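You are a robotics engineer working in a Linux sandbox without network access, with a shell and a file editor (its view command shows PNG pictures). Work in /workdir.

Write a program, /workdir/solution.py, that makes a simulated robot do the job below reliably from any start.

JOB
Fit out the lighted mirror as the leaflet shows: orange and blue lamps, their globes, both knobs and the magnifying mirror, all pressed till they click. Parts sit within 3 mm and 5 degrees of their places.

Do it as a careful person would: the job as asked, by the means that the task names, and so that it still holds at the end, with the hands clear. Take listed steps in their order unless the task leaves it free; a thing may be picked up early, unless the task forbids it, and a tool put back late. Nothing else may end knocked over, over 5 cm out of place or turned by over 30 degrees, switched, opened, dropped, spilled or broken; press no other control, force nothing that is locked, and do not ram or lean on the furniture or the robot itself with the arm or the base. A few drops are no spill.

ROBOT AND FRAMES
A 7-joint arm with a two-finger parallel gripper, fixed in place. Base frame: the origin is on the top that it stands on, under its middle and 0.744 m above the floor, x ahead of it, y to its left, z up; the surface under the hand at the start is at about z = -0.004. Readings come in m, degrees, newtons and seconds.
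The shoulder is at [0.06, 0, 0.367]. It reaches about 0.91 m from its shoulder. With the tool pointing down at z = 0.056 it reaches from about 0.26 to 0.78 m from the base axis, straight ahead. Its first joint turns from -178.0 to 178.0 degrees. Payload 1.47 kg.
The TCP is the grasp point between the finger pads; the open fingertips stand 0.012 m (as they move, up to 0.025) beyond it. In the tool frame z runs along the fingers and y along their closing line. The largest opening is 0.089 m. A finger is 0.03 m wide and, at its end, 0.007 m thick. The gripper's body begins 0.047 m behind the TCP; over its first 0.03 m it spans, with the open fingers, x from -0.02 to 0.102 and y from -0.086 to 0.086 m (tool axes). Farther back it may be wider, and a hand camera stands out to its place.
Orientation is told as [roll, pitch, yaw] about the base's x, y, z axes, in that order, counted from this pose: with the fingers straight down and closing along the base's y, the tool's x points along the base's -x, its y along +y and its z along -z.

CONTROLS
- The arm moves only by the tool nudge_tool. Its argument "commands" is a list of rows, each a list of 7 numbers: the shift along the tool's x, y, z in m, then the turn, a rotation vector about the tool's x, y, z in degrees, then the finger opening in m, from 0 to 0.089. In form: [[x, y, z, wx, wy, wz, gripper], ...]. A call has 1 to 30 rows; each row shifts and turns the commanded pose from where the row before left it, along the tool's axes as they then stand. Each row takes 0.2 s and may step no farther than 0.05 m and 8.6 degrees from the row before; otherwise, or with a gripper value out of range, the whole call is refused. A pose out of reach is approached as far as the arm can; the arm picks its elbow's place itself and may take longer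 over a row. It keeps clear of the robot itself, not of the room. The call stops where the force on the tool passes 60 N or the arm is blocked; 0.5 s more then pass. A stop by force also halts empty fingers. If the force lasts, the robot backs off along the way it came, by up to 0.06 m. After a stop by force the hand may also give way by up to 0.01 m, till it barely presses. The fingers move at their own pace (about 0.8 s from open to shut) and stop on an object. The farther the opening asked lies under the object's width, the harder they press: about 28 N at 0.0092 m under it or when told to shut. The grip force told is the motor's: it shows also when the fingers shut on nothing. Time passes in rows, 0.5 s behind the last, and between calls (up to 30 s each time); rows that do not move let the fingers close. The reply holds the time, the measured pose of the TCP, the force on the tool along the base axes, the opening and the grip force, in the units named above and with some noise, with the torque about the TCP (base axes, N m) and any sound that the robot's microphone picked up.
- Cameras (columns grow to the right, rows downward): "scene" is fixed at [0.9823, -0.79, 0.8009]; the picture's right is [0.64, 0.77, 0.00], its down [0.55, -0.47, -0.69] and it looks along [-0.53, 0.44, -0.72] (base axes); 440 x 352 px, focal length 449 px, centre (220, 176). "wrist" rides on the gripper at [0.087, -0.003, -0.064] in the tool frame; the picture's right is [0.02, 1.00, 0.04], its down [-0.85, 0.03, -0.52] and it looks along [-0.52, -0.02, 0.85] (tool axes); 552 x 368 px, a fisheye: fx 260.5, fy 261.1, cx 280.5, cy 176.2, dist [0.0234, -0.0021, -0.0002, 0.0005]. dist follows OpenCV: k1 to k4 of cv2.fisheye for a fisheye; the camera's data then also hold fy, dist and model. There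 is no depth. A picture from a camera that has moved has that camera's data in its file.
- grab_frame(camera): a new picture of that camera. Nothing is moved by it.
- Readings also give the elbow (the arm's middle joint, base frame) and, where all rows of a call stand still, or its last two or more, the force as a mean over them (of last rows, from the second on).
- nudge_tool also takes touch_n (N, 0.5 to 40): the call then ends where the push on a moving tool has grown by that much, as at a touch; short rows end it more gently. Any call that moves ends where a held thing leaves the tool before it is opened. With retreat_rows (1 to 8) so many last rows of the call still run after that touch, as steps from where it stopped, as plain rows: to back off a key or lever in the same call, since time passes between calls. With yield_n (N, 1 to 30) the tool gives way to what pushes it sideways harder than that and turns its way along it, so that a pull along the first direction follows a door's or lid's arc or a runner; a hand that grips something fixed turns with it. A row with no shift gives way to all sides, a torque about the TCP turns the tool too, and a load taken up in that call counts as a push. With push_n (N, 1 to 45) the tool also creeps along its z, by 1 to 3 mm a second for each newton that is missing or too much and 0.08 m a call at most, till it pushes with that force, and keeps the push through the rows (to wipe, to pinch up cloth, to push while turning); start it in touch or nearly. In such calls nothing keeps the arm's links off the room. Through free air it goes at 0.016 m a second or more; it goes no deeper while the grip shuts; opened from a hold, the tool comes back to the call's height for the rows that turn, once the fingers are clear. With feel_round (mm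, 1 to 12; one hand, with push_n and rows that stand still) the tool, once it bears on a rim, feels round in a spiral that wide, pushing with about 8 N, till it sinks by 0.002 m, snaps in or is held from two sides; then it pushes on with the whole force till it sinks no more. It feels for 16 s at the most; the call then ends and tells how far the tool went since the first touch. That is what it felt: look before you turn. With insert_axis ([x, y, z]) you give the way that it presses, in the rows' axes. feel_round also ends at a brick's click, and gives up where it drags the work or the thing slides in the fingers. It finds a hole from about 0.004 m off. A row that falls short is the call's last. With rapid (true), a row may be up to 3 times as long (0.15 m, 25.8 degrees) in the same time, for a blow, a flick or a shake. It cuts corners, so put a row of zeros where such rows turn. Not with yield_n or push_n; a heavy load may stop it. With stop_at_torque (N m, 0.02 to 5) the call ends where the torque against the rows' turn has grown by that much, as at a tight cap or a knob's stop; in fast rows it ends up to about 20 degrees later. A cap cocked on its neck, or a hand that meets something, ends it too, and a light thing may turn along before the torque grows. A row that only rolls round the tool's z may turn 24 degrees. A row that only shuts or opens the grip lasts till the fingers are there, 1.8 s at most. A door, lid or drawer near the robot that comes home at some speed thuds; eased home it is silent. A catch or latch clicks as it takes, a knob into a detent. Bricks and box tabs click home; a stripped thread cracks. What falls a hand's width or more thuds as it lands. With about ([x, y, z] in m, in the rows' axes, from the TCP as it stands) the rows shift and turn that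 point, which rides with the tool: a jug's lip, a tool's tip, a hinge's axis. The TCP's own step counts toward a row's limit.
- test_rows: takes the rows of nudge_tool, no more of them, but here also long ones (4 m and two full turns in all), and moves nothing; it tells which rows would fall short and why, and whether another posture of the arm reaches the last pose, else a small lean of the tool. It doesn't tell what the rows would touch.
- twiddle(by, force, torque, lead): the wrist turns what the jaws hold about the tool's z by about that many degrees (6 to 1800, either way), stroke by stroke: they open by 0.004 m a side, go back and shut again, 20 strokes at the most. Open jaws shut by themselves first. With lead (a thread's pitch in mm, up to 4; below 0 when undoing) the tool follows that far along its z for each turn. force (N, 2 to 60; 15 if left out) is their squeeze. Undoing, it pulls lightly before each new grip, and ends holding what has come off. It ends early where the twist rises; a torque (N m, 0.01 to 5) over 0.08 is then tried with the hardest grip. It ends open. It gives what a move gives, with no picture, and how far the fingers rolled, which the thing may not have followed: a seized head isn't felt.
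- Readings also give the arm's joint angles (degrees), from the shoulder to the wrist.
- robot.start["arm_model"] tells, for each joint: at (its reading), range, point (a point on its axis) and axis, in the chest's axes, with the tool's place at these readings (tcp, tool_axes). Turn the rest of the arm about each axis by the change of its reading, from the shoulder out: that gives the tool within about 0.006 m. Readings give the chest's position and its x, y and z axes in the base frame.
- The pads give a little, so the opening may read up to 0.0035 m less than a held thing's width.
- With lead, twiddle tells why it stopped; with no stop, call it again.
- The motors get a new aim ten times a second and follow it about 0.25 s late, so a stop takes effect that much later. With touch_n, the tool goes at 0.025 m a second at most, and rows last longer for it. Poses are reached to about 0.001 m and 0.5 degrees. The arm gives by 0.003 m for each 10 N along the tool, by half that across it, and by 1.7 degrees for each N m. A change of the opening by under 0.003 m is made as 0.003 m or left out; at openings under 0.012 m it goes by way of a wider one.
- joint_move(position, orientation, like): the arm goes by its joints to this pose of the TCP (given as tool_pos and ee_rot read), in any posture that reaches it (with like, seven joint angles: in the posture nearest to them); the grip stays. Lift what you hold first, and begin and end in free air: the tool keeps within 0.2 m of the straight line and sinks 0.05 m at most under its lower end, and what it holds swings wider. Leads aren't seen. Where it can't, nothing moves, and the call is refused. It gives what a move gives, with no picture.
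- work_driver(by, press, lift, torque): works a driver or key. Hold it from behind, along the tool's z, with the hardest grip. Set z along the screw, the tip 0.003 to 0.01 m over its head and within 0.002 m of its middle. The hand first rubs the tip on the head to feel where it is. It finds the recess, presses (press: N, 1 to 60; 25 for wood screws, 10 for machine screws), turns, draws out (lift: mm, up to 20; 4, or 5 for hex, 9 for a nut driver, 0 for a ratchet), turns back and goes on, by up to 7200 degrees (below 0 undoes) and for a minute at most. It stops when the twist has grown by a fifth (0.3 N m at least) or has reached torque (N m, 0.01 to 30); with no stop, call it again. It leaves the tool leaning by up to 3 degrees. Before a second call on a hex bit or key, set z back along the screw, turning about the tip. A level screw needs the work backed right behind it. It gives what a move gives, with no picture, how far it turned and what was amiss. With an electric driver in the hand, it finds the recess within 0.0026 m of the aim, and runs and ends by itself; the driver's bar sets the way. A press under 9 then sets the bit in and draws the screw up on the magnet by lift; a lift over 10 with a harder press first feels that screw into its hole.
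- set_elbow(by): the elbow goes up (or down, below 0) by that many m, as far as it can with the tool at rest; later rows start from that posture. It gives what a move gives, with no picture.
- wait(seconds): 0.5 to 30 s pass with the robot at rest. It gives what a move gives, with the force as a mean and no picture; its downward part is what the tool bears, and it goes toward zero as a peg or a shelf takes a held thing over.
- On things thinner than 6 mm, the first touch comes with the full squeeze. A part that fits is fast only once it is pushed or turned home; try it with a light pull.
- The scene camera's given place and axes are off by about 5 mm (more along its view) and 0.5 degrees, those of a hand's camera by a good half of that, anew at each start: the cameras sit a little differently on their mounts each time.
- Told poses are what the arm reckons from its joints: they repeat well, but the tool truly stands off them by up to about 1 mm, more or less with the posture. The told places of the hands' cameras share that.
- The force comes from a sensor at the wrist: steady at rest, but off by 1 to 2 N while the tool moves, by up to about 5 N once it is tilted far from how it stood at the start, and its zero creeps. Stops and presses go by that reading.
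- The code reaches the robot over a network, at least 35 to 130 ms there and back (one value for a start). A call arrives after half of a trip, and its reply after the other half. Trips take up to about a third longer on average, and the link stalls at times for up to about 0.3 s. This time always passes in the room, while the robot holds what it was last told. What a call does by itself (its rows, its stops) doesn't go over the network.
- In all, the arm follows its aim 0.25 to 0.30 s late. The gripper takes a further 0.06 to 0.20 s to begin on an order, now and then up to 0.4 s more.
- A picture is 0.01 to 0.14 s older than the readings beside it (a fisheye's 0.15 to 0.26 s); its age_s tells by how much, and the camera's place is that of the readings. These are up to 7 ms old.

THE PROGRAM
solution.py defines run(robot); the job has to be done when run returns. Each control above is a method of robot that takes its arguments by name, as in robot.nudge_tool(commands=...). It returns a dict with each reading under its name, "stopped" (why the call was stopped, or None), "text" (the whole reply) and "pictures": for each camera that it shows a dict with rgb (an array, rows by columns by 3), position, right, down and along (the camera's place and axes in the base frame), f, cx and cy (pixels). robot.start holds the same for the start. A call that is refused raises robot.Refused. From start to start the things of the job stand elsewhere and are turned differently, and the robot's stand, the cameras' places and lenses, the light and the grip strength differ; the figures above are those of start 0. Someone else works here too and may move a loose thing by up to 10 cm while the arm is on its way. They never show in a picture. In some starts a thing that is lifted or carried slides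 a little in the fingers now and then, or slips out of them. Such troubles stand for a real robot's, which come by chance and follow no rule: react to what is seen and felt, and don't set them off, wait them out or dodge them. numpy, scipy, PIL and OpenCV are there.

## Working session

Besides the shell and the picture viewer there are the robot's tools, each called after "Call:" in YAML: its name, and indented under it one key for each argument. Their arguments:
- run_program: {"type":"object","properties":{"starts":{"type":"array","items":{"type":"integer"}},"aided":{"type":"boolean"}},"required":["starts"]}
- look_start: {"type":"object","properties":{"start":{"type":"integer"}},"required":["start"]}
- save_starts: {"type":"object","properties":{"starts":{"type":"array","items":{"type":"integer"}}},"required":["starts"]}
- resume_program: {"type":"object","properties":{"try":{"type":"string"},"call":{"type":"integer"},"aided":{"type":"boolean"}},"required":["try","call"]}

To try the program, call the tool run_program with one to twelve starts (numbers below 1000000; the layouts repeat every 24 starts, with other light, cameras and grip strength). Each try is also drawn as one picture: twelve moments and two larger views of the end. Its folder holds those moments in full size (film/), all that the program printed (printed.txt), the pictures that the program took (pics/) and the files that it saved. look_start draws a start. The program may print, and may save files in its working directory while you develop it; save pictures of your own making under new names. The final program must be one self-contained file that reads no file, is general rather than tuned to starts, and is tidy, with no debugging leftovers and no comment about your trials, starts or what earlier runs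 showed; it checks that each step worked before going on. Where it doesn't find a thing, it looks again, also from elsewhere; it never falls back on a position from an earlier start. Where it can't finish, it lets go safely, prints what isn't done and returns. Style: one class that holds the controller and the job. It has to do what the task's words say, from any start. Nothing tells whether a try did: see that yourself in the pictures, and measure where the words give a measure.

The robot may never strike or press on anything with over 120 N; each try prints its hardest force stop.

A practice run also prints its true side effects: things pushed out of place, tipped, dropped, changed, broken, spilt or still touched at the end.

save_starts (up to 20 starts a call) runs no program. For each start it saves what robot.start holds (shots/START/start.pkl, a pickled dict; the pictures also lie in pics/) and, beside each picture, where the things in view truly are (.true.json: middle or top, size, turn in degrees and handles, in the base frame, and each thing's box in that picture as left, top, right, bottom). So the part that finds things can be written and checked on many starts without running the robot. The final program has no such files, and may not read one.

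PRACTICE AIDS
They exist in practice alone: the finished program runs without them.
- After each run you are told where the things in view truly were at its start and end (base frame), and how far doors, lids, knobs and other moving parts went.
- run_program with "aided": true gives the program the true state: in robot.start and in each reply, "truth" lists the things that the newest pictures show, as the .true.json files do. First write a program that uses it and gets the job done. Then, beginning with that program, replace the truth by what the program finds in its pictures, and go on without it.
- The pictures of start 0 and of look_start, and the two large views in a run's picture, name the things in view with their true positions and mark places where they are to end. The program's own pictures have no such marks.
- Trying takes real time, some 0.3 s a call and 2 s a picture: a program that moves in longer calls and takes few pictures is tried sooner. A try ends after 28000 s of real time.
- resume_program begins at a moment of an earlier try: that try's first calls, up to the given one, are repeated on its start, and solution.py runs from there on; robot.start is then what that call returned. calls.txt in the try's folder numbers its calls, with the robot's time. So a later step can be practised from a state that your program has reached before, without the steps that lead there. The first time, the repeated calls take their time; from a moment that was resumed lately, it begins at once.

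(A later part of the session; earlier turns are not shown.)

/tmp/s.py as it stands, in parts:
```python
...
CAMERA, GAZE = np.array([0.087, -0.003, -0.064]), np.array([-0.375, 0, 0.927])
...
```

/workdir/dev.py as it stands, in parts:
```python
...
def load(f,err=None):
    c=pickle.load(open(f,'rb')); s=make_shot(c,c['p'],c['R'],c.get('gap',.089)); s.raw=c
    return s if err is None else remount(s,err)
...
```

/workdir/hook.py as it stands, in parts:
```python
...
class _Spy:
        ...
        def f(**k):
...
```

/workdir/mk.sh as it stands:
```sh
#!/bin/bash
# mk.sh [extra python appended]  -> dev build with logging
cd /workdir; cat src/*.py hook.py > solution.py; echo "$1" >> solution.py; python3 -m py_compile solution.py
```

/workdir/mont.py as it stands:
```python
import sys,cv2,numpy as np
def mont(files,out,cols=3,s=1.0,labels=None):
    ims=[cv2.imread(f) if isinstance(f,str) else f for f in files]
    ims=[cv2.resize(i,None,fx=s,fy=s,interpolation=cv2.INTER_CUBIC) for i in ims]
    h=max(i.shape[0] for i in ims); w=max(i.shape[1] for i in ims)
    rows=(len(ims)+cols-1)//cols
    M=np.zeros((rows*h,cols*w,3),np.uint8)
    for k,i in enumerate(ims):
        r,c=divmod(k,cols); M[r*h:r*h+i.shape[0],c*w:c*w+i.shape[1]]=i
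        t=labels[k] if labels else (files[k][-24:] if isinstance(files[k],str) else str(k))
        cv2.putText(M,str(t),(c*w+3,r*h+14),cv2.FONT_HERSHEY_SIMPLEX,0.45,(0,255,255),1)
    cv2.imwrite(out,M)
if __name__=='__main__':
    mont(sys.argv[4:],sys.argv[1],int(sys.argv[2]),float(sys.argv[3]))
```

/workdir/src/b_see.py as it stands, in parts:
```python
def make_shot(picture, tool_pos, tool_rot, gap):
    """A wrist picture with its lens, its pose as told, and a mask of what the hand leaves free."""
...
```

View /workdir/v/a.png

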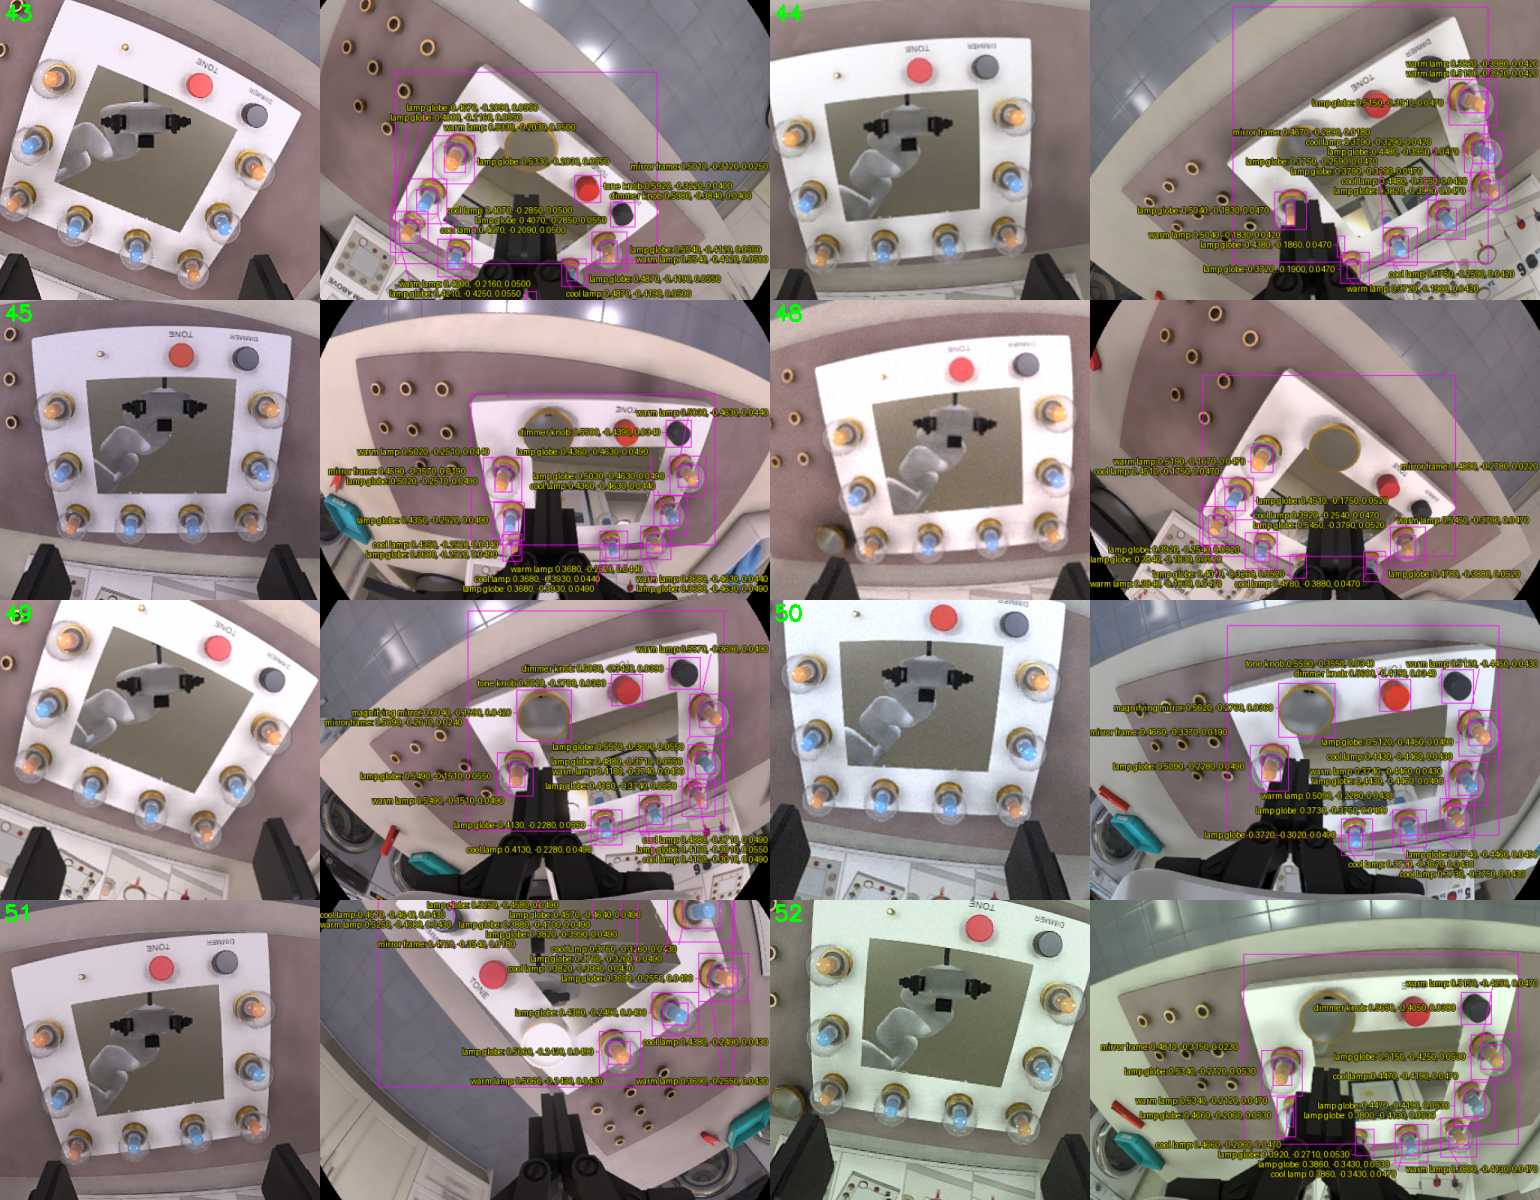

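Call:
run_program:
  starts: [53,54,60,61,64,66,70,71]

```text
start 53: the program ran to its end; ended at 2124 s after 1380 calls; force stops 0; side effects: none; picture: runs/041_start53/film.png
truly, at the start (base frame, m): mirror frame middle [0.493, -0.375, 0.021], turned 87.0 degrees; warm lamp middle [0.412, -0.053, 0.01], turned -50.0 degrees; lamp globe middle [0.574, -0.66, 0.024], turned -169.0 degrees; cool lamp middle [0.399, -0.177, 0.01], turned -127.0 degrees; lamp globe middle [0.354, -0.654, 0.024], turned 18.0 degrees; warm lamp middle [0.464, -0.08, 0.01], turned 86.0 degrees; lamp globe middle [0.48, -0.712, 0.024], turned 80.0 degrees; cool lamp middle [0.547, -0.015, 0.002], turned -1.0 degrees; lamp globe middle [0.49, -0.659, 0.024], turned 24.0 degrees; cool lamp middle [0.596, -0.078, 0.01], turned 64.0 degrees; lamp globe middle [0.353, -0.547, 0.024], turned -54.0 degrees; warm lamp middle [0.358, -0.182, 0.01], turned 141.0 degrees; lamp globe middle [0.192, -0.707, 0.016], turned 15.0 degrees; cool lamp middle [0.57, -0.211, 0.01], turned -68.0 degrees; lamp globe middle [0.227, -0.618, 0.016], turned -178.0 degrees; warm lamp middle [0.611, 0.023, 0.002], turned 52.0 degrees
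truly, at the end (base frame, m): mirror frame middle [0.493, -0.375, 0.021], turned 87.0 degrees; warm lamp middle [0.532, -0.488, 0.047], turned 108.0 degrees; lamp globe middle [0.532, -0.488, 0.052], turned -84.0 degrees; cool lamp middle [0.396, -0.407, 0.047], turned 22.0 degrees; lamp globe middle [0.463, -0.484, 0.052], turned 19.0 degrees; warm lamp middle [0.393, -0.48, 0.047], turned 11.0 degrees; lamp globe middle [0.393, -0.48, 0.052], turned -34.0 degrees; lamp globe middle [0.396, -0.407, 0.052], turned -33.0 degrees; cool lamp middle [0.463, -0.484, 0.047], turned 50.0 degrees; lamp globe middle [0.4, -0.334, 0.052], turned -53.0 degrees; lamp globe middle [0.404, -0.261, 0.052], turned -21.0 degrees; cool lamp middle [0.4, -0.334, 0.047], turned 106.0 degrees; lamp globe middle [0.474, -0.264, 0.052], turned -157.0 degrees; warm lamp middle [0.544, -0.268, 0.047], turned 161.0 degrees; lamp globe middle [0.544, -0.268, 0.052], turned -143.0 degrees; dimmer knob middle [0.583, -0.465, 0.037], turned -66.0 degrees
Trouble with the blue lamp: the part isn't where it was.
All parts are fitted.

start 54: the program ran to its end; ended at 2028 s after 1323 calls; force stops 0; side effects: none; picture: runs/041_start54/film.png
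truly, at the start (base frame, m): mirror frame middle [0.49, -0.304, 0.018], turned 106.0 degrees; warm lamp middle [0.612, 0.085, -0.001], turned -44.0 degrees; lamp globe middle [0.627, -0.586, 0.021], turned -122.0 degrees; cool lamp middle [0.377, -0.052, 0.007], turned 139.0 degrees; lamp globe middle [0.558, -0.488, 0.021], turned 48.0 degrees; warm lamp middle [0.571, -0.004, 0.007], turned 130.0 degrees; lamp globe middle [0.564, -0.564, 0.021], turned -4.0 degrees; cool lamp middle [0.617, -0.012, 0.007], turned -142.0 degrees; lamp globe middle [0.402, -0.64, 0.021], turned -169.0 degrees; cool lamp middle [0.422, -0.107, 0.007], turned 178.0 degrees; lamp globe middle [0.466, -0.59, 0.021], turned 130.0 degrees; warm lamp middle [0.418, 0.103, -0.001], turned 69.0 degrees; lamp globe middle [0.47, -0.525, 0.021], turned -64.0 degrees; cool lamp middle [0.418, 0.043, -0.001], turned 54.0 degrees; lamp globe middle [0.28, -0.59, 0.013], turned 46.0 degrees; warm lamp middle [0.362, -0.132, 0.007], turned 166.0 degrees
truly, at the end (base frame, m): mirror frame middle [0.49, -0.305, 0.018], turned 106.0 degrees; warm lamp middle [0.563, -0.397, 0.043], turned 62.0 degrees; lamp globe middle [0.563, -0.397, 0.049], turned -127.0 degrees; cool lamp middle [0.39, -0.295, 0.043], turned -12.0 degrees; lamp globe middle [0.496, -0.416, 0.049], turned 38.0 degrees; warm lamp middle [0.371, -0.225, 0.043], turned -33.0 degrees; lamp globe middle [0.429, -0.435, 0.049], turned -16.0 degrees; cool lamp middle [0.496, -0.416, 0.043], turned 86.0 degrees; lamp globe middle [0.41, -0.365, 0.049], turned -153.0 degrees; cool lamp middle [0.41, -0.365, 0.043], turned 34.0 degrees; lamp globe middle [0.39, -0.295, 0.049], turned 145.0 degrees; warm lamp middle [0.504, -0.188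, 0.043], turned 68.0 degrees; lamp globe middle [0.371, -0.225, 0.049], turned -38.0 degrees; cool lamp middle [0.437, -0.207, 0.043], turned -67.0 degrees; lamp globe middle [0.437, -0.207, 0.049], turned 81.0 degrees; warm lamp middle [0.429, -0.435, 0.043], turned 33.0 degrees
All parts are fitted.

start 60: the program ran to its end; ended at 2563 s after 1674 calls; force stops 0; side effects: none; picture: runs/041_start60/film.png
truly, at the start (base frame, m): mirror frame middle [0.389, -0.436, 0.02], turned 79.0 degrees; warm lamp middle [0.533, -0.136, 0.009], turned 16.0 degrees; lamp globe middle [0.506, -0.674, 0.023], turned -122.0 degrees; cool lamp middle [0.392, -0.101, 0.009], turned 100.0 degrees; lamp globe middle [0.421, -0.636, 0.023], turned -5.0 degrees; warm lamp middle [0.26, -0.115, 0.009], turned 119.0 degrees; lamp globe middle [0.276, -0.586, 0.023], turned 133.0 degrees; cool lamp middle [0.522, -0.071, 0.006], turned 65.0 degrees; lamp globe middle [0.229, -0.398, 0.023], turned -88.0 degrees; cool lamp middle [0.31, -0.007, 0.001], turned 57.0 degrees; lamp globe middle [0.312, -0.734, 0.023], turned 135.0 degrees; warm lamp middle [0.348, -0.113, 0.009], turned 70.0 degrees; lamp globe middle [0.354, -0.646, 0.023], turned -166.0 degrees; cool lamp middle [0.265, -0.044, 0.001], turned -77.0 degrees; lamp globe middle [0.113, -0.703, 0.011], turned 74.0 degrees; warm lamp middle [0.486, -0.153, 0.009], turned 128.0 degrees
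truly, at the end (base frame, m): mirror frame middle [0.39, -0.436, 0.02], turned 79.0 degrees; warm lamp middle [0.412, -0.551, 0.045], turned 33.0 degrees; lamp globe middle [0.412, -0.551, 0.05], turned -143.0 degrees; cool lamp middle [0.291, -0.454, 0.045], turned 12.0 degrees; lamp globe middle [0.345, -0.538, 0.05], turned -26.0 degrees; warm lamp middle [0.454, -0.339, 0.045], turned -130.0 degrees; lamp globe middle [0.277, -0.524, 0.05], turned 117.0 degrees; cool lamp middle [0.387, -0.325, 0.045], turned 57.0 degrees; lamp globe middle [0.291, -0.454, 0.05], turned -83.0 degrees; cool lamp middle [0.345, -0.538, 0.045], turned 57.0 degrees; lamp globe middle [0.305, -0.383, 0.05], turned 152.0 degrees; warm lamp middle [0.319, -0.312, 0.045], turned 58.0 degrees; lamp globe middle [0.319, -0.312, 0.05], turned -158.0 degrees; cool lamp middle [0.305, -0.383, 0.045], turned -114.0 degrees; lamp globe middle [0.387, -0.325, 0.05], turned 8.0 degrees; warm lamp middle [0.277, -0.524, 0.045], turned 56.0 degrees
Trouble with the globe: there is no room for the fingers.
Trouble with the globe: there is no room for the fingers.
Trouble with the globe: there is no room for the fingers.
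Trouble with the globe: there is no room for the fingers.
Trouble with the globe: there is no room for the fingers.
All parts are fitted.

start 61: the program ran to its end; ended at 2099 s after 1337 calls; force stops 0; side effects: none; picture: runs/041_start61/film.png
truly, at the start (base frame, m): mirror frame middle [0.493, -0.305, 0.02], turned 107.0 degrees; warm lamp middle [0.584, -0.086, 0.009], turned -17.0 degrees; lamp globe middle [0.615, -0.597, 0.022], turned -42.0 degrees; cool lamp middle [0.465, 0.035, 0.002], turned 17.0 degrees; lamp globe middle [0.628, -0.478, 0.022], turned -88.0 degrees; warm lamp middle [0.509, -0.012, 0.009], turned 141.0 degrees; lamp globe middle [0.538, -0.618, 0.022], turned -66.0 degrees; cool lamp middle [0.558, 0.076, 0.002], turned 21.0 degrees; lamp globe middle [0.301, -0.428, 0.013], turned -88.0 degrees; cool lamp middle [0.573, 0.132, 0.002], turned 92.0 degrees; lamp globe middle [0.27, -0.572, 0.015], turned -99.0 degrees; warm lamp middle [0.629, -0.064, 0.009], turned 145.0 degrees; lamp globe middle [0.429, -0.518, 0.022], turned -171.0 degrees; cool lamp middle [0.396, -0.045, 0.009], turned 72.0 degrees; lamp globe middle [0.373, -0.649, 0.012], turned 22.0 degrees; warm lamp middle [0.459, -0.058, 0.009], turned 103.0 degrees
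truly, at the end (base frame, m): mirror frame middle [0.493, -0.305, 0.02], turned 107.0 degrees; warm lamp middle [0.439, -0.429, 0.043], turned 21.0 degrees; lamp globe middle [0.563, -0.39, 0.049], turned -24.0 degrees; cool lamp middle [0.398, -0.298, 0.043], turned -78.0 degrees; lamp globe middle [0.501, -0.409, 0.049], turned -118.0 degrees; warm lamp middle [0.502, -0.194, 0.043], turned -106.0 degrees; lamp globe middle [0.439, -0.429, 0.049], turned -113.0 degrees; cool lamp middle [0.501, -0.409, 0.043], turned 63.0 degrees; lamp globe middle [0.419, -0.364, 0.049], turned -67.0 degrees; lamp globe middle [0.398, -0.298, 0.049], turned -80.0 degrees; warm lamp middle [0.563, -0.39, 0.043], turned 63.0 degrees; cool lamp middle [0.419, -0.364, 0.043], turned 34.0 degrees; lamp globe middle [0.502, -0.194, 0.049], turned 142.0 degrees; dimmer knob middle [0.6, -0.354, 0.034], turned 176.0 degrees; tone knob middle [0.582, -0.296, 0.034], turned -123.0 degrees; magnifying mirror middle [0.563, -0.224, 0.037], turned 32.0 degrees
All parts are fitted.

start 64: the program ran to its end; ended at 2201 s after 1455 calls; force stops 0; side effects: none; picture: runs/041_start64/film.png
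truly, at the start (base frame, m): mirror frame middle [0.465, -0.391, 0.025], turned 100.0 degrees; warm lamp middle [0.487, -0.055, 0.013], turned -10.0 degrees; lamp globe middle [0.408, -0.675, 0.027], turned -98.0 degrees; cool lamp middle [0.552, -0.008, 0.005], turned 63.0 degrees; lamp globe middle [0.609, -0.556, 0.027], turned 15.0 degrees; warm lamp middle [0.346, -0.06, 0.013], turned 60.0 degrees; lamp globe middle [0.48, -0.657, 0.027], turned 70.0 degrees; cool lamp middle [0.361, -0.123, 0.013], turned 41.0 degrees; lamp globe middle [0.46, -0.594, 0.027], turned -44.0 degrees; cool lamp middle [0.382, -0.054, 0.013], turned 33.0 degrees; lamp globe middle [0.41, -0.596, 0.027], turned 101.0 degrees; warm lamp middle [0.356, -0.016, 0.005], turned 168.0 degrees; lamp globe middle [0.317, -0.592, 0.027], turned -139.0 degrees; cool lamp middle [0.39, -0.171, 0.013], turned 157.0 degrees; lamp globe middle [0.276, -0.704, 0.019], turned 87.0 degrees; warm lamp middle [0.616, -0.028, 0.005], turned 149.0 degrees
truly, at the end (base frame, m): mirror frame middle [0.465, -0.392, 0.025], turned 100.0 degrees; warm lamp middle [0.393, -0.514, 0.049], turned 56.0 degrees; lamp globe middle [0.527, -0.49, 0.055], turned -105.0 degrees; cool lamp middle [0.422, -0.291, 0.049], turned 63.0 degrees; lamp globe middle [0.46, -0.502, 0.055], turned 26.0 degrees; warm lamp middle [0.354, -0.303, 0.049], turned 11.0 degrees; lamp globe middle [0.393, -0.514, 0.055], turned 50.0 degrees; cool lamp middle [0.367, -0.373, 0.049], turned -33.0 degrees; lamp globe middle [0.38, -0.444, 0.055], turned -44.0 degrees; cool lamp middle [0.46, -0.502, 0.049], turned 85.0 degrees; lamp globe middle [0.367, -0.373, 0.055], turned 101.0 degrees; warm lamp middle [0.527, -0.49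, 0.049], turned -27.0 degrees; lamp globe middle [0.354, -0.303, 0.055], turned -139.0 degrees; cool lamp middle [0.38, -0.444, 0.049], turned 32.0 degrees; lamp globe middle [0.422, -0.291, 0.055], turned 121.0 degrees; warm lamp middle [0.489, -0.278, 0.049], turned 71.0 degrees
Trouble with the blue lamp: the part isn't where it was.
Trouble with the globe: the fingers didn't get down to the part.
Trouble with the globe: the fingers didn't get down to the part.
All parts are fitted.

start 66: the program ran to its end; ended at 4022 s after 2426 calls; force stops 1, the hardest at 91 N; side effects: none; picture: runs/041_start66/film.png
truly, at the start (base frame, m): mirror frame middle [0.474, -0.294, 0.016], turned 98.0 degrees; warm lamp middle [0.616, -0.065, 0.005], turned -124.0 degrees; lamp globe middle [0.539, -0.617, 0.019], turned 94.0 degrees; cool lamp middle [0.536, -0.038, 0.005], turned -92.0 degrees; lamp globe middle [0.602, -0.538, 0.019], turned 168.0 degrees; warm lamp middle [0.411, 0.092, -0.003], turned -168.0 degrees; lamp globe middle [0.262, -0.609, 0.011], turned 110.0 degrees; cool lamp middle [0.333, -0.096, 0.005], turned 94.0 degrees; lamp globe middle [0.311, -0.294, 0.019], turned 73.0 degrees; cool lamp middle [0.569, 0.098, -0.003], turned -83.0 degrees; lamp globe middle [0.43, -0.591, 0.019], turned -32.0 degrees; warm lamp middle [0.473, 0.048, -0.003], turned -70.0 degrees; lamp globe middle [0.493, -0.49, 0.019], turned -52.0 degrees; cool lamp middle [0.621, 0.055, -0.003], turned -80.0 degrees; lamp globe middle [0.344, -0.652, 0.009], turned -180.0 degrees; warm lamp middle [0.366, 0.047, -0.003], turned 55.0 degrees
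truly, at the end (base frame, m): mirror frame middle [0.475, -0.295, 0.016], turned 98.0 degrees; lamp globe middle [0.533, -0.393, 0.046], turned 64.0 degrees; lamp globe middle [0.542, -0.439, 0.019], turned -130.0 degrees; warm lamp middle [0.502, -0.184, 0.04], turned -130.0 degrees; cool lamp middle [0.435, -0.194, 0.04], turned 63.0 degrees; cool lamp middle [0.466, -0.402, 0.04], turned 89.0 degrees; lamp globe middle [0.435, -0.194, 0.046], turned -158.0 degrees; warm lamp middle [0.533, -0.393, 0.04], turned -90.0 degrees; lamp globe middle [0.502, -0.184, 0.046], turned 87.0 degrees; dimmer knob middle [0.467, 0.117, -0.002], turned -95.0 degrees; tone knob middle [0.429, -0.054, 0.006], turned 47.0 degrees; magnifying mirror middle [0.409, -0.002, 0.008], turned 33.0 degrees; brown work board middle [0.469, -0.297, -0.002], turned 90.0 degrees; leaflet middle [0.285, -0.307, 0.055], turned 97.0 degrees
Trouble with the orange lamp: the arm was stopped: stopped in row 4: the force on the tool passed its limit at 91 N (the readings are from after the stop); the commanded pose is now the measured one.
Trouble with the globe: the part isn't where it was.
Trouble with the globe: no clear pose is in reach.
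Trouble with the globe: the part isn't in its seat.
Trouble with the globe: there is no room for the fingers.
Trouble with the globe: the mirror frame isn't to be seen.
Trouble with the globe: the mirror frame isn't to be seen.
Trouble with the globe: the mirror frame isn't to be seen.
Trouble with the globe: the mirror frame isn't to be seen.
Trouble with the globe: the mirror frame isn't to be seen.
Trouble with the globe: the mirror frame isn't to be seen.
Trouble with the globe: the mirror frame isn't to be seen.
Trouble with the globe: the mirror frame isn't to be seen.
Trouble with the globe: the mirror frame isn't to be seen.
Trouble with the globe: the mirror frame isn't to be seen.
Trouble with the globe: the mirror frame isn't to be seen.
Trouble with the globe: the mirror frame isn't to be seen.
Trouble with the globe: the mirror frame isn't to be seen.
Trouble with the globe: the mirror frame isn't to be seen.
Trouble with the globe: the mirror frame isn't to be seen.
Stopped: the globe couldn't be fitted. Not fitted: globe, red knob, black knob, magnifier.

start 70: the program ran to its end; ended at 2573 s after 1729 calls; force stops 0; side effects: none; picture: runs/041_start70/film.png
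truly, at the start (base frame, m): mirror frame middle [0.362, -0.31, 0.019], turned 92.0 degrees; warm lamp middle [0.51, -0.146, 0.006], turned 34.0 degrees; lamp globe middle [0.495, -0.584, 0.022], turned -165.0 degrees; cool lamp middle [0.451, 0.087, 0.0], turned 81.0 degrees; lamp globe middle [0.498, -0.51, 0.022], turned -122.0 degrees; warm lamp middle [0.285, -0.044, 0.008], turned 110.0 degrees; lamp globe middle [0.404, -0.755, 0.011], turned -131.0 degrees; cool lamp middle [0.197, -0.073, 0.008], turned 175.0 degrees; lamp globe middle [0.166, -0.631, 0.014], turned -176.0 degrees; cool lamp middle [0.43, -0.046, 0.008], turned 168.0 degrees; lamp globe middle [0.208, -0.377, 0.022], turned -12.0 degrees; warm lamp middle [0.301, 0.013, 0.0], turned 66.0 degrees; lamp globe middle [0.228, -0.584, 0.022], turned -34.0 degrees; cool lamp middle [0.334, -0.135, 0.008], turned -1.0 degrees; lamp globe middle [0.248, -0.704, 0.011], turned -11.0 degrees; warm lamp middle [0.187, 0.034, 0.0], turned 135.0 degrees
truly, at the end (base frame, m): mirror frame middle [0.362, -0.314, 0.019], turned 93.0 degrees; lamp globe middle [0.41, -0.417, 0.049], turned -164.0 degrees; cool lamp middle [0.333, -0.21, 0.043], turned 89.0 degrees; lamp globe middle [0.343, -0.42, 0.049], turned -111.0 degrees; warm lamp middle [0.267, -0.213, 0.043], turned -131.0 degrees; lamp globe middle [0.276, -0.423, 0.049], turned -171.0 degrees; lamp globe middle [0.273, -0.353, 0.049], turned -167.0 degrees; cool lamp middle [0.27, -0.282, 0.043], turned 12.0 degrees; lamp globe middle [0.27, -0.282, 0.049], turned -27.0 degrees; warm lamp middle [0.4, -0.207, 0.043], turned -168.0 degrees; lamp globe middle [0.267, -0.213, 0.049], turned -9.0 degrees; cool lamp middle [0.273, -0.353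, 0.043], turned -65.0 degrees; lamp globe middle [0.333, -0.21, 0.049], turned 22.0 degrees; warm lamp middle [0.41, -0.417, 0.043], turned -133.0 degrees; lamp globe middle [0.4, -0.207, 0.049], turned -120.0 degrees; dimmer knob middle [0.455, -0.391, 0.034], turned -97.0 degrees
Trouble with the orange lamp: the fingers didn't close on the part.
Trouble with the globe: the part doesn't go into its seat.
Trouble with the globe: the part isn't in its seat.
All parts are fitted.

start 71: the program ran to its end; ended at 2039 s after 1379 calls; force stops 0; side effects: none; picture: runs/041_start71/film.png
truly, at the start (base frame, m): mirror frame middle [0.466, -0.359, 0.02], turned 91.0 degrees; warm lamp middle [0.361, -0.076, 0.009], turned 116.0 degrees; lamp globe middle [0.141, -0.701, 0.011], turned -83.0 degrees; cool lamp middle [0.369, -0.148, 0.009], turned 80.0 degrees; lamp globe middle [0.305, -0.669, 0.023], turned 43.0 degrees; warm lamp middle [0.326, -0.163, 0.009], turned -159.0 degrees; lamp globe middle [0.497, -0.652, 0.023], turned 1.0 degrees; cool lamp middle [0.632, 0.024, 0.001], turned 74.0 degrees; lamp globe middle [0.435, -0.566, 0.023], turned 137.0 degrees; cool lamp middle [0.484, 0.004, 0.001], turned 123.0 degrees; lamp globe middle [0.274, -0.466, 0.023], turned 75.0 degrees; warm lamp middle [0.354, -0.014, 0.001], turned -79.0 degrees; lamp globe middle [0.413, -0.643, 0.023], turned 20.0 degrees; cool lamp middle [0.57, -0.097, 0.009], turned -123.0 degrees; lamp globe middle [0.175, -0.652, 0.015], turned -157.0 degrees; warm lamp middle [0.568, 0.006, 0.001], turned 105.0 degrees
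truly, at the end (base frame, m): mirror frame middle [0.466, -0.36, 0.02], turned 91.0 degrees; warm lamp middle [0.372, -0.253, 0.045], turned -108.0 degrees; lamp globe middle [0.512, -0.467, 0.05], turned 84.0 degrees; lamp globe middle [0.443, -0.468, 0.05], turned 51.0 degrees; warm lamp middle [0.374, -0.468, 0.045], turned 56.0 degrees; lamp globe middle [0.374, -0.468, 0.05], turned -24.0 degrees; cool lamp middle [0.441, -0.252, 0.045], turned 71.0 degrees; lamp globe middle [0.374, -0.397, 0.05], turned 142.0 degrees; cool lamp middle [0.443, -0.468, 0.045], turned 63.0 degrees; lamp globe middle [0.373, -0.324, 0.05], turned 89.0 degrees; warm lamp middle [0.512, -0.467, 0.045], turned -162.0 degrees; lamp globe middle [0.372, -0.253, 0.05], turned 45.0 degrees; cool lamp middle [0.373, -0.324, 0.045], turned 12.0 degrees; lamp globe middle [0.441, -0.252, 0.05], turned -81.0 degrees; warm lamp middle [0.509, -0.251, 0.045], turned -131.0 degrees; lamp globe middle [0.509, -0.251, 0.05], turned -59.0 degrees
Trouble with the orange lamp: the part isn't where it was.
All parts are fitted.
```

```bash
cd /workdir; ls runs/041_start66/film; python3 - <<'EOF'
L=[l.split() for l in open('/workdir/runs/041_start66/calls.txt')]
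print(L[0],L[-1]); print({' '.join(l[3:]) for l in L})
s=''.join({'nudge_tool':'n','joint_move':'J','wait':'','grab_frame':'P'}.get(l[3],'?')+('[%s]'%l[0] if l[0].isdigit() and int(l[0])%50==0 else '') for l in L if l[0].isdigit() and 200<int(l[0])<560); print(s)
EOF
```

```text
00_0s.png
01_71s.png
02_156s.png
03_355s.png
04_701s.png
05_959s.png
06_1467s.png
07_2007s.png
08_2622s.png
09_3059s.png
10_3570s.png
11_4022s.png
['1', '1.8', 's', 'nudge_tool'] ['2420', '4021.9', 's', 'nudge_tool']
{'joint_move', 'nudge_tool', 'grab_frame', 'wait'}
nPnPJPJPnPnPnJPnnnnnJJJJPnnnnnnJJnnnnnnnJ[250]PJPnPnPnJJPnnnnnJnnnnnnnnJJJnnnnnJJPJPnPnP[300]JPnPnPJJPnPnPJJPnPnPJPnPnPnJJPnnnnnJJ[350]JJJPnnnnnnJJnnnnnnnJPJPnPnPnJJJJPnnnnnnnnJP[400]nnnnnnJJJnnnnnnnnnJPJJPnPnPnJPnnnnnJJJPnnnnn[450]nJJnnnnnnnnJPJJJPnPnPnJJPnnnnnJJJJnnnnnJJPJ[500]PnPnPnJJJPnnnnnJJJJJPnnnnnnJJnnnnnnnJJPJPnP[550]nPnJPnn
```

View /workdir/runs/041_start66/film.png

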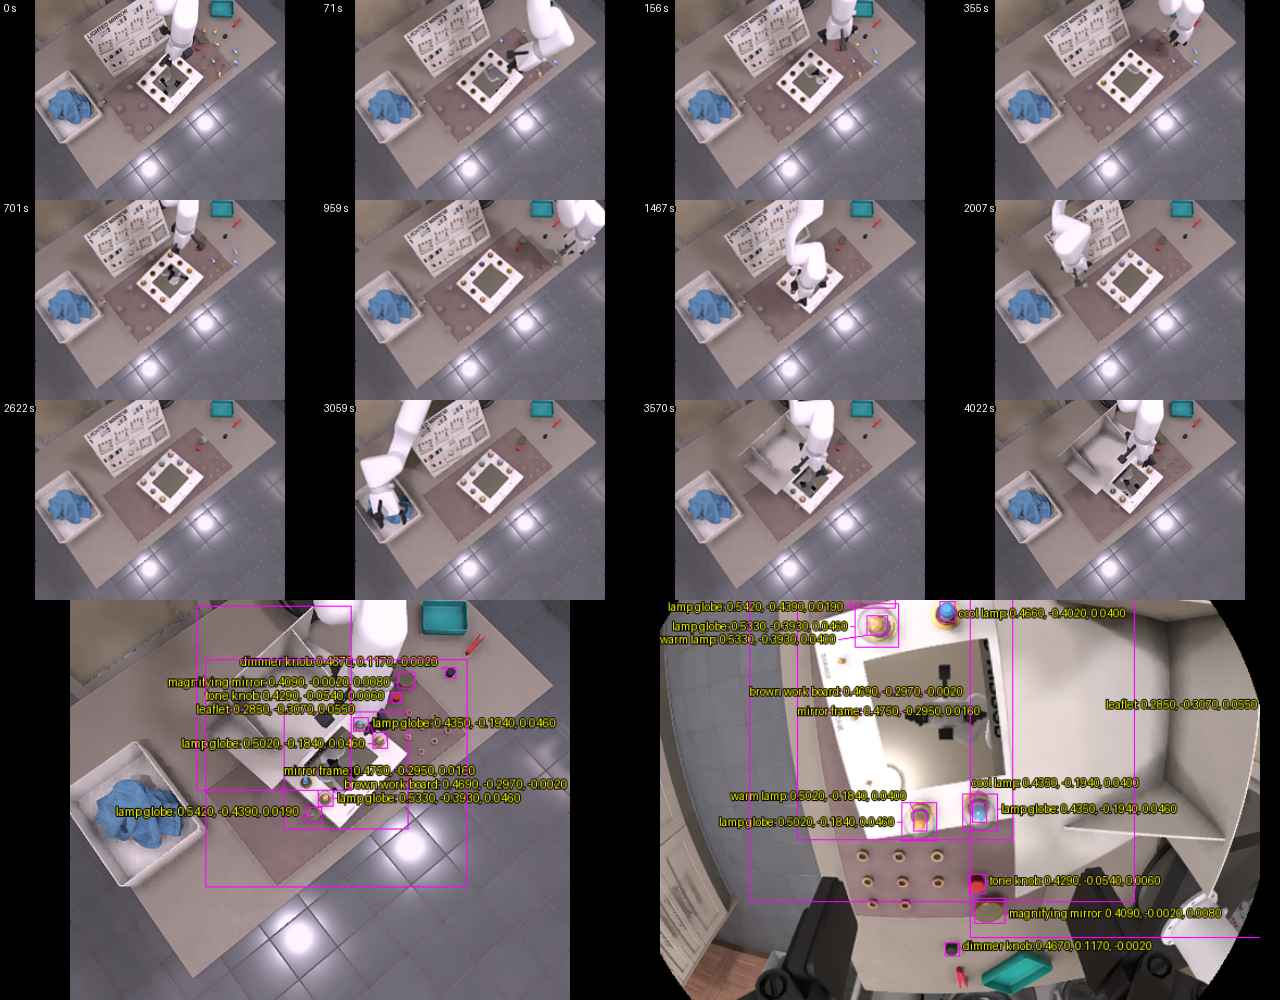

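```bash
cd /workdir; cat > clean.py <<'EOF'
"""shots of a clean (unlogged) run"""
from dev import *
import json
CT=Rotation.from_matrix(np.array([[.02,1,.04],[-.85,.03,-.52],[-.52,-.02,.85]]).T).as_matrix()
def pics(run): return {int(f.split('/')[-1].split('_')[0]):f for f in sorted(glob.glob(f'runs/{run}/pics/*_wrist.json'),key=lambda f:int(f.split('/')[-1].split('_')[0]))}
def pose(f):
    c=json.load(open(f)); R=Rotation.from_matrix(np.transpose([c[k] for k in('right','down','along')])).as_matrix()@CT.T; return c['position']-R@CAMERA,R,c
def cshot(f,gap=.089):
    P,R,c=pose(f); c['rgb']=cv2.imread(f[:-4]+'png')[...,::-1].copy(); s=make_shot(c,P,R,gap); s.raw=c; return s
def calls(run): return {int(l[0]):(float(l[1]),l[3]) for l in map(str.split,open(f'runs/{run}/calls.txt'))}
EOF
cat > t69.py <<'EOF'
from clean import *
run='041_start66'; F=pics(run); C=calls(run); G=[k for k in C if C[k][1]=='grab_frame']; K=list(F)[1:]; print(len(G),len(K))
last=0
for g,k in zip(G,K):
    seq=''.join({'nudge_tool':'n','joint_move':'J','wait':''}[C[i][1]] for i in range(last+1,g)); last=g
    if 1900<C[g][0]<3600 and seq!='n':
        P,R,c=pose(F[k]); d=R@GAZE; aim=c['position']-d*c['position'][2]/d[2]
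        print(k,int(C[g][0]),seq if len(seq)<14 else '%s..%d'%(seq[:8],len(seq)),*(P*1e3).astype(int),'>',*(aim[:2]*1e3).astype(int),end=' | ')
EOF
python3 t69.py; ./mk.sh "STEPS[:]=STEPS[:1]"
```

```text
544 544
1264 1910 nnnnnJJJJJJJ 437 -183 106 > 429 -380 | 1285 1948 nnnnnnJJ..19 479 -295 214 > 483 -302 | 1295 1967 nJJnnnnJ 454 -138 204 > 461 -146 | 1304 1989 J 480 -295 214 > 485 -303 | 1307 1993 J 373 -454 111 > 386 -466 | 1318 2009 nJ 349 -491 81 > 350 -493 | 1332 2031 nnnnnJJJJJJJ 437 -178 102 > 430 -370 | 1342 2048 nnnnnJJJ 472 -388 102 > 415 -573 | 1352 2064 nnnnnJJJ 437 -179 102 > 430 -371 | 1372 2096 nnnnnnJJ..18 470 -300 214 > 462 -301 | 1376 2103 JJ 514 -556 178 > 518 -547 | 1386 2123 J 520 -356 203 > 522 -338 | 1398 2152 JJJJ 664 -380 160 > 670 -417 | 1409 2171 JJJ 514 -398 109 > 531 -392 | 1418 2188 J 515 -393 101 > 564 -396 | 1427 2203 J 503 -399 110 > 503 -405 | 1436 2221 J 528 -390 179 > 543 -388 | 1446 2241 J 369 -463 177 > 361 -469 | 1455 2260 J 663 -200 170 > 666 -207 | 1465 2280 JJ 497 -606 160 > 503 -643 | 1478 2298 JJJJJ 306 -252 170 > 303 -259 | 1488 2319 JJ 611 -529 195 > 679 -631 | 1500 2339 JJJJ 364 -646 170 > 363 -654 | 1512 2357 JJJJ 409 -53 178 > 414 -62 | 1522 2378 J 605 -23 170 > 610 -28 | 1532 2400 JJ 234 -581 244 > 211 -557 | 1543 2416 JJJ 364 -116 161 > 328 -102 | 1555 2438 JJJJ 3 -403 142 > 69 -398 | 1567 2468 JJJJ 228 -717 172 > 238 -746 | 1579 2494 JJJ 329 -734 195 > 337 -856 | 1593 2519 JJJJJJ 17 -256 142 > 71 -220 | 1606 2541 JJJJJ 477 156 170 > 472 150 | 1616 2558 JJ 674 185 170 > 668 179 | 1626 2574 JJ 317 127 161 > 280 121 | 1637 2591 JJJ 248 -756 195 > 193 -865 | 1649 2614 JJJJ 72 174 267 > -16 -1 | 1661 2626 JJJ 414 366 170 > 413 359 | 1671 2642 JJ 611 395 169 > 610 388 | 1681 2665 JJ 183 333 169 > 186 327 | 1690 2680 J 6 306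 294 > -11 256 | 1701 2699 JJJ 565 -450 178 > 582 -492 | 1710 2718 J 511 -239 202 > 544 -266 | 1720 2743 JJ 708 -404 170 > 752 -410 | 1730 2761 J 543 -383 109 > 562 -387 | 1739 2777 J 517 -383 102 > 566 -387 | 1748 2793 J 504 -390 110 > 504 -395 | 1757 2812 J 529 -381 180 > 544 -379 | 1766 2834 J 315 -463 178 > 359 -470 | 1775 2853 J 653 -221 169 > 694 -204 | 1784 2869 J 538 -613 160 > 604 -657 | 1797 2885 JJJJJ 334 -363 169 > 292 -380 | 1810 2913 JJJJ 702 -566 141 > 798 -628 | 1819 2928 J 373 -661 170 > 409 -689 | 1829 2950 JJ 427 -54 178 > 468 -37 | 1838 2969 J 623 -25 170 > 664 -7 | 1850 2991 JJJJ 204 -598 240 > 113 -590 | 1860 3005 JJ 304 -167 170 > 262 -184 | 1876 3034 JJJJJJJJ 35 -293 140 > 149 -299 | 1888 3055 JJJJ 472 -756 185 > 635 -861 | 1898 3067 J 196 -687 170 > 232 -715 | 1907 3087 J 376 -789 218 > 440 -918 | 1919 3111 JJJJ 23 -253 232 > 74 -214 | 1930 3132 JJJ 423 155 169 > 467 150 | 1940 3151 JJ 620 184 169 > 664 178 | 1951 3172 JJJ 291 54 169 > 263 18 | 1963 3191 JJJJ 262 -828 218 > 254 -973 | 1983 3221 JJJnnnnnn 11 162 360 > 19 28 | 1993 3234 JJ 352 315 170 > 379 352 | 2002 3248 J 549 344 170 > 576 380 | 2014 3267 JJJJ 198 323 170 > 242 317 | 2025 3281 JJJ 74 279 294 > 83 242 | 2037 3300 JJJJ 443 -544 168 > 485 -538 | 2046 3321 J 557 -491 121 > 543 -495 | 2055 3336 J 592 -449 113 > 564 -489 | 2064 3351 J 540 -501 122 > 548 -492 | 2074 3373 nJ 613 -445 179 > 606 -458 | 2084 3391 J 473 -301 214 > 466 -306 | 2087 3395 J 473 -337 329 > 462 -313 | 2090 3399 J 474 -301 213 > 466 -306 | 2094 3405 JJ 473 -380 472 > 457 -321 | 2097 3409 J 474 -301 214 > 467 -306 | 2101 3414 nJ 525 -315 204 > 519 -323 | 2110 3432 J 474 -301 214 > 467 -306 | 2114 3437 JJ 474 -336 328 > 463 -313 | 2118 3442 JJ 474 -302 214 > 467 -307 | 2121 3446 J 473 -381 472 > 457 -321 | 2124 3450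 J 473 -302 214 > 465 -306 | 2128 3455 nJ 526 -316 205 > 519 -323 | 2138 3474 JJ 473 -301 213 > 466 -306 | 2142 3479 JJ 473 -337 328 > 462 -313 | 2145 3483 J 474 -301 214 > 466 -306 | 2149 3488 JJ 474 -381 472 > 457 -321 | 2153 3494 JJ 474 -302 214 > 466 -306 | 2157 3499 nJ 525 -316 204 > 518 -324 | 2167 3517 JJ 474 -301 214 > 466 -306 | 2171 3522 JJ 473 -336 328 > 462 -313 | 2174 3526 J 473 -302 214 > 466 -307 | 2178 3531 JJ 474 -381 471 > 457 -320 | 2182 3537 JJ 474 -301 214 > 467 -305 | 2186 3542 nJ 526 -315 205 > 519 -322 | 2196 3561 JJ 474 -301 214 > 467 -306 | 2200 3565 JJ 473 -337 328 > 462 -313 | 2204 3569 J 474 -302 214 > 467 -306 | 2208 3575 JJ 473 -380 472 > 457 -319 | 2212 3580 JJ 474 -301 214 > 466 -306 | 2217 3586 nJJ 525 -315 204 > 518 -322 | 
```

Call:
run_program:
  starts: [66]
  aided: true

```text
start 66: the program ran to its end; ended at 324 s after 248 calls; force stops 0; side effects: none; picture: runs/042_start66/film.png
truly, at the start (base frame, m): mirror frame middle [0.474, -0.294, 0.016], turned 98.0 degrees; warm lamp middle [0.616, -0.065, 0.005], turned -124.0 degrees; lamp globe middle [0.539, -0.617, 0.019], turned 94.0 degrees; cool lamp middle [0.536, -0.038, 0.005], turned -92.0 degrees; lamp globe middle [0.602, -0.538, 0.019], turned 168.0 degrees; warm lamp middle [0.411, 0.092, -0.003], turned -168.0 degrees; lamp globe middle [0.262, -0.609, 0.011], turned 110.0 degrees; cool lamp middle [0.333, -0.096, 0.005], turned 94.0 degrees; lamp globe middle [0.311, -0.294, 0.019], turned 73.0 degrees; cool lamp middle [0.569, 0.098, -0.003], turned -83.0 degrees; lamp globe middle [0.43, -0.591, 0.019], turned -32.0 degrees; warm lamp middle [0.473, 0.048, -0.003], turned -70.0 degrees; lamp globe middle [0.493, -0.49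, 0.019], turned -52.0 degrees; cool lamp middle [0.621, 0.055, -0.003], turned -80.0 degrees; lamp globe middle [0.344, -0.652, 0.009], turned -180.0 degrees; warm lamp middle [0.366, 0.047, -0.003], turned 55.0 degrees
truly, at the end (base frame, m): mirror frame middle [0.474, -0.294, 0.016], turned 98.0 degrees; warm lamp middle [0.4, -0.412, 0.04], turned -108.0 degrees; lamp globe middle [0.539, -0.617, 0.019], turned 94.0 degrees; cool lamp middle [0.536, -0.038, 0.005], turned -92.0 degrees; lamp globe middle [0.602, -0.538, 0.019], turned 168.0 degrees; warm lamp middle [0.411, 0.092, -0.003], turned -168.0 degrees; lamp globe middle [0.262, -0.609, 0.011], turned 110.0 degrees; cool lamp middle [0.333, -0.096, 0.005], turned 94.0 degrees; lamp globe middle [0.311, -0.294, 0.019], turned 73.0 degrees; cool lamp middle [0.569, 0.098, -0.003], turned -83.0 degrees; lamp globe middle [0.43, -0.591, 0.019], turned -32.0 degrees; warm lamp middle [0.473, 0.048, -0.003], turned -70.0 degrees; lamp globe middle [0.493, -0.49, 0.019], turned -52.0 degrees; cool lamp middle [0.621, 0.055, -0.003], turned -80.0 degrees; lamp globe middle [0.344, -0.652, 0.009], turned -180.0 degrees; warm lamp middle [0.366, 0.047, -0.003], turned 55.0 degrees
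All parts are fitted.
calls 248 secs 346
```

```bash
cd /workdir; ls; wc -l src/*.py; cat src/*.py | diff - clean_v2.py && echo same; cat mk.sh; cat seg.sh
```

```text
__pycache__
base.py
cal.pkl
cal2.pkl
clean.py
clean_v1.py
clean_v2.py
cloud.pkl
d1.pkl
d2.pkl
dbg.py
dev.py
e1.py
e10.py
e11.py
e12.py
e13.py
e14.py
e15.py
e16.py
e17.py
e18.py
e19.py
e2.py
e20.py
e3.py
e4.py
e5.py
e6.py
e7.py
e8.py
e9.py
ed.py
ev.py
exp012.py
exp019.py
fitlib.py
gv.py
hook.py
ih.py
ins.py
inv.py
kin.py
mc.py
mk.sh
mont.py
moves.py
pics
pk.py
resume.py
runs
seg.sh
shots
solution.py
src
src_v1
src_v2
src_v3
src_v4
start0
t1.py
t10.py
t11.py
t12.py
t13.py
t14.py
t15.py
t16.py
t17.py
t18.py
t19.py
t2.py
t20.py
t21.py
t22.py
t3.py
t30.py
t31.py
t32.py
t33.py
t34.py
t35.py
t36.py
t37.py
t38.py
t39.py
t4.py
t40.py
t41.py
t42.py
t43.py
t44.py
t45.py
t46.py
t47.py
t48.py
t49.py
t5.py
t50.py
t51.py
t52.py
t6.py
t60.py
t61.py
t62.py
t63.py
t64.py
t65.py
t66.py
t67.py
t68.py
t69.py
t7.py
t8.py
t9.py
up.py
v
vis.py
x1.py
x2.py
x3.py
x4.py
x5.py
x6.py
  137 src/a_head.py
  131 src/b_see.py
  112 src/c_frame.py
  137 src/d_parts.py
  115 src/e_arm.py
  577 src/f_job.py
 1209 total
same
#!/bin/bash
# mk.sh [extra python appended]  -> dev build with logging
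cd /workdir; cat src/*.py hook.py > solution.py; echo "$1" >> solution.py; python3 -m py_compile solution.py
#!/bin/bash
# seg.sh RUN FROM TO [all] : log between calls, without the noise
awk -v a=$2 -v b=$3 '$1>=a && $1<=b' /workdir/runs/$1/log.txt | if [ -n "$4" ]; then grep -v " shot [0-9]*$\|< approach\|< look_at"; else grep -v " shot [0-9]*$\|< approach\|< look_at\| \. joint\| \. nudge"; fi | sed -E 's/^ *([0-9]+) +[0-9]+ +/\1 /; s/ +/ /g' | cut -c1-150
```

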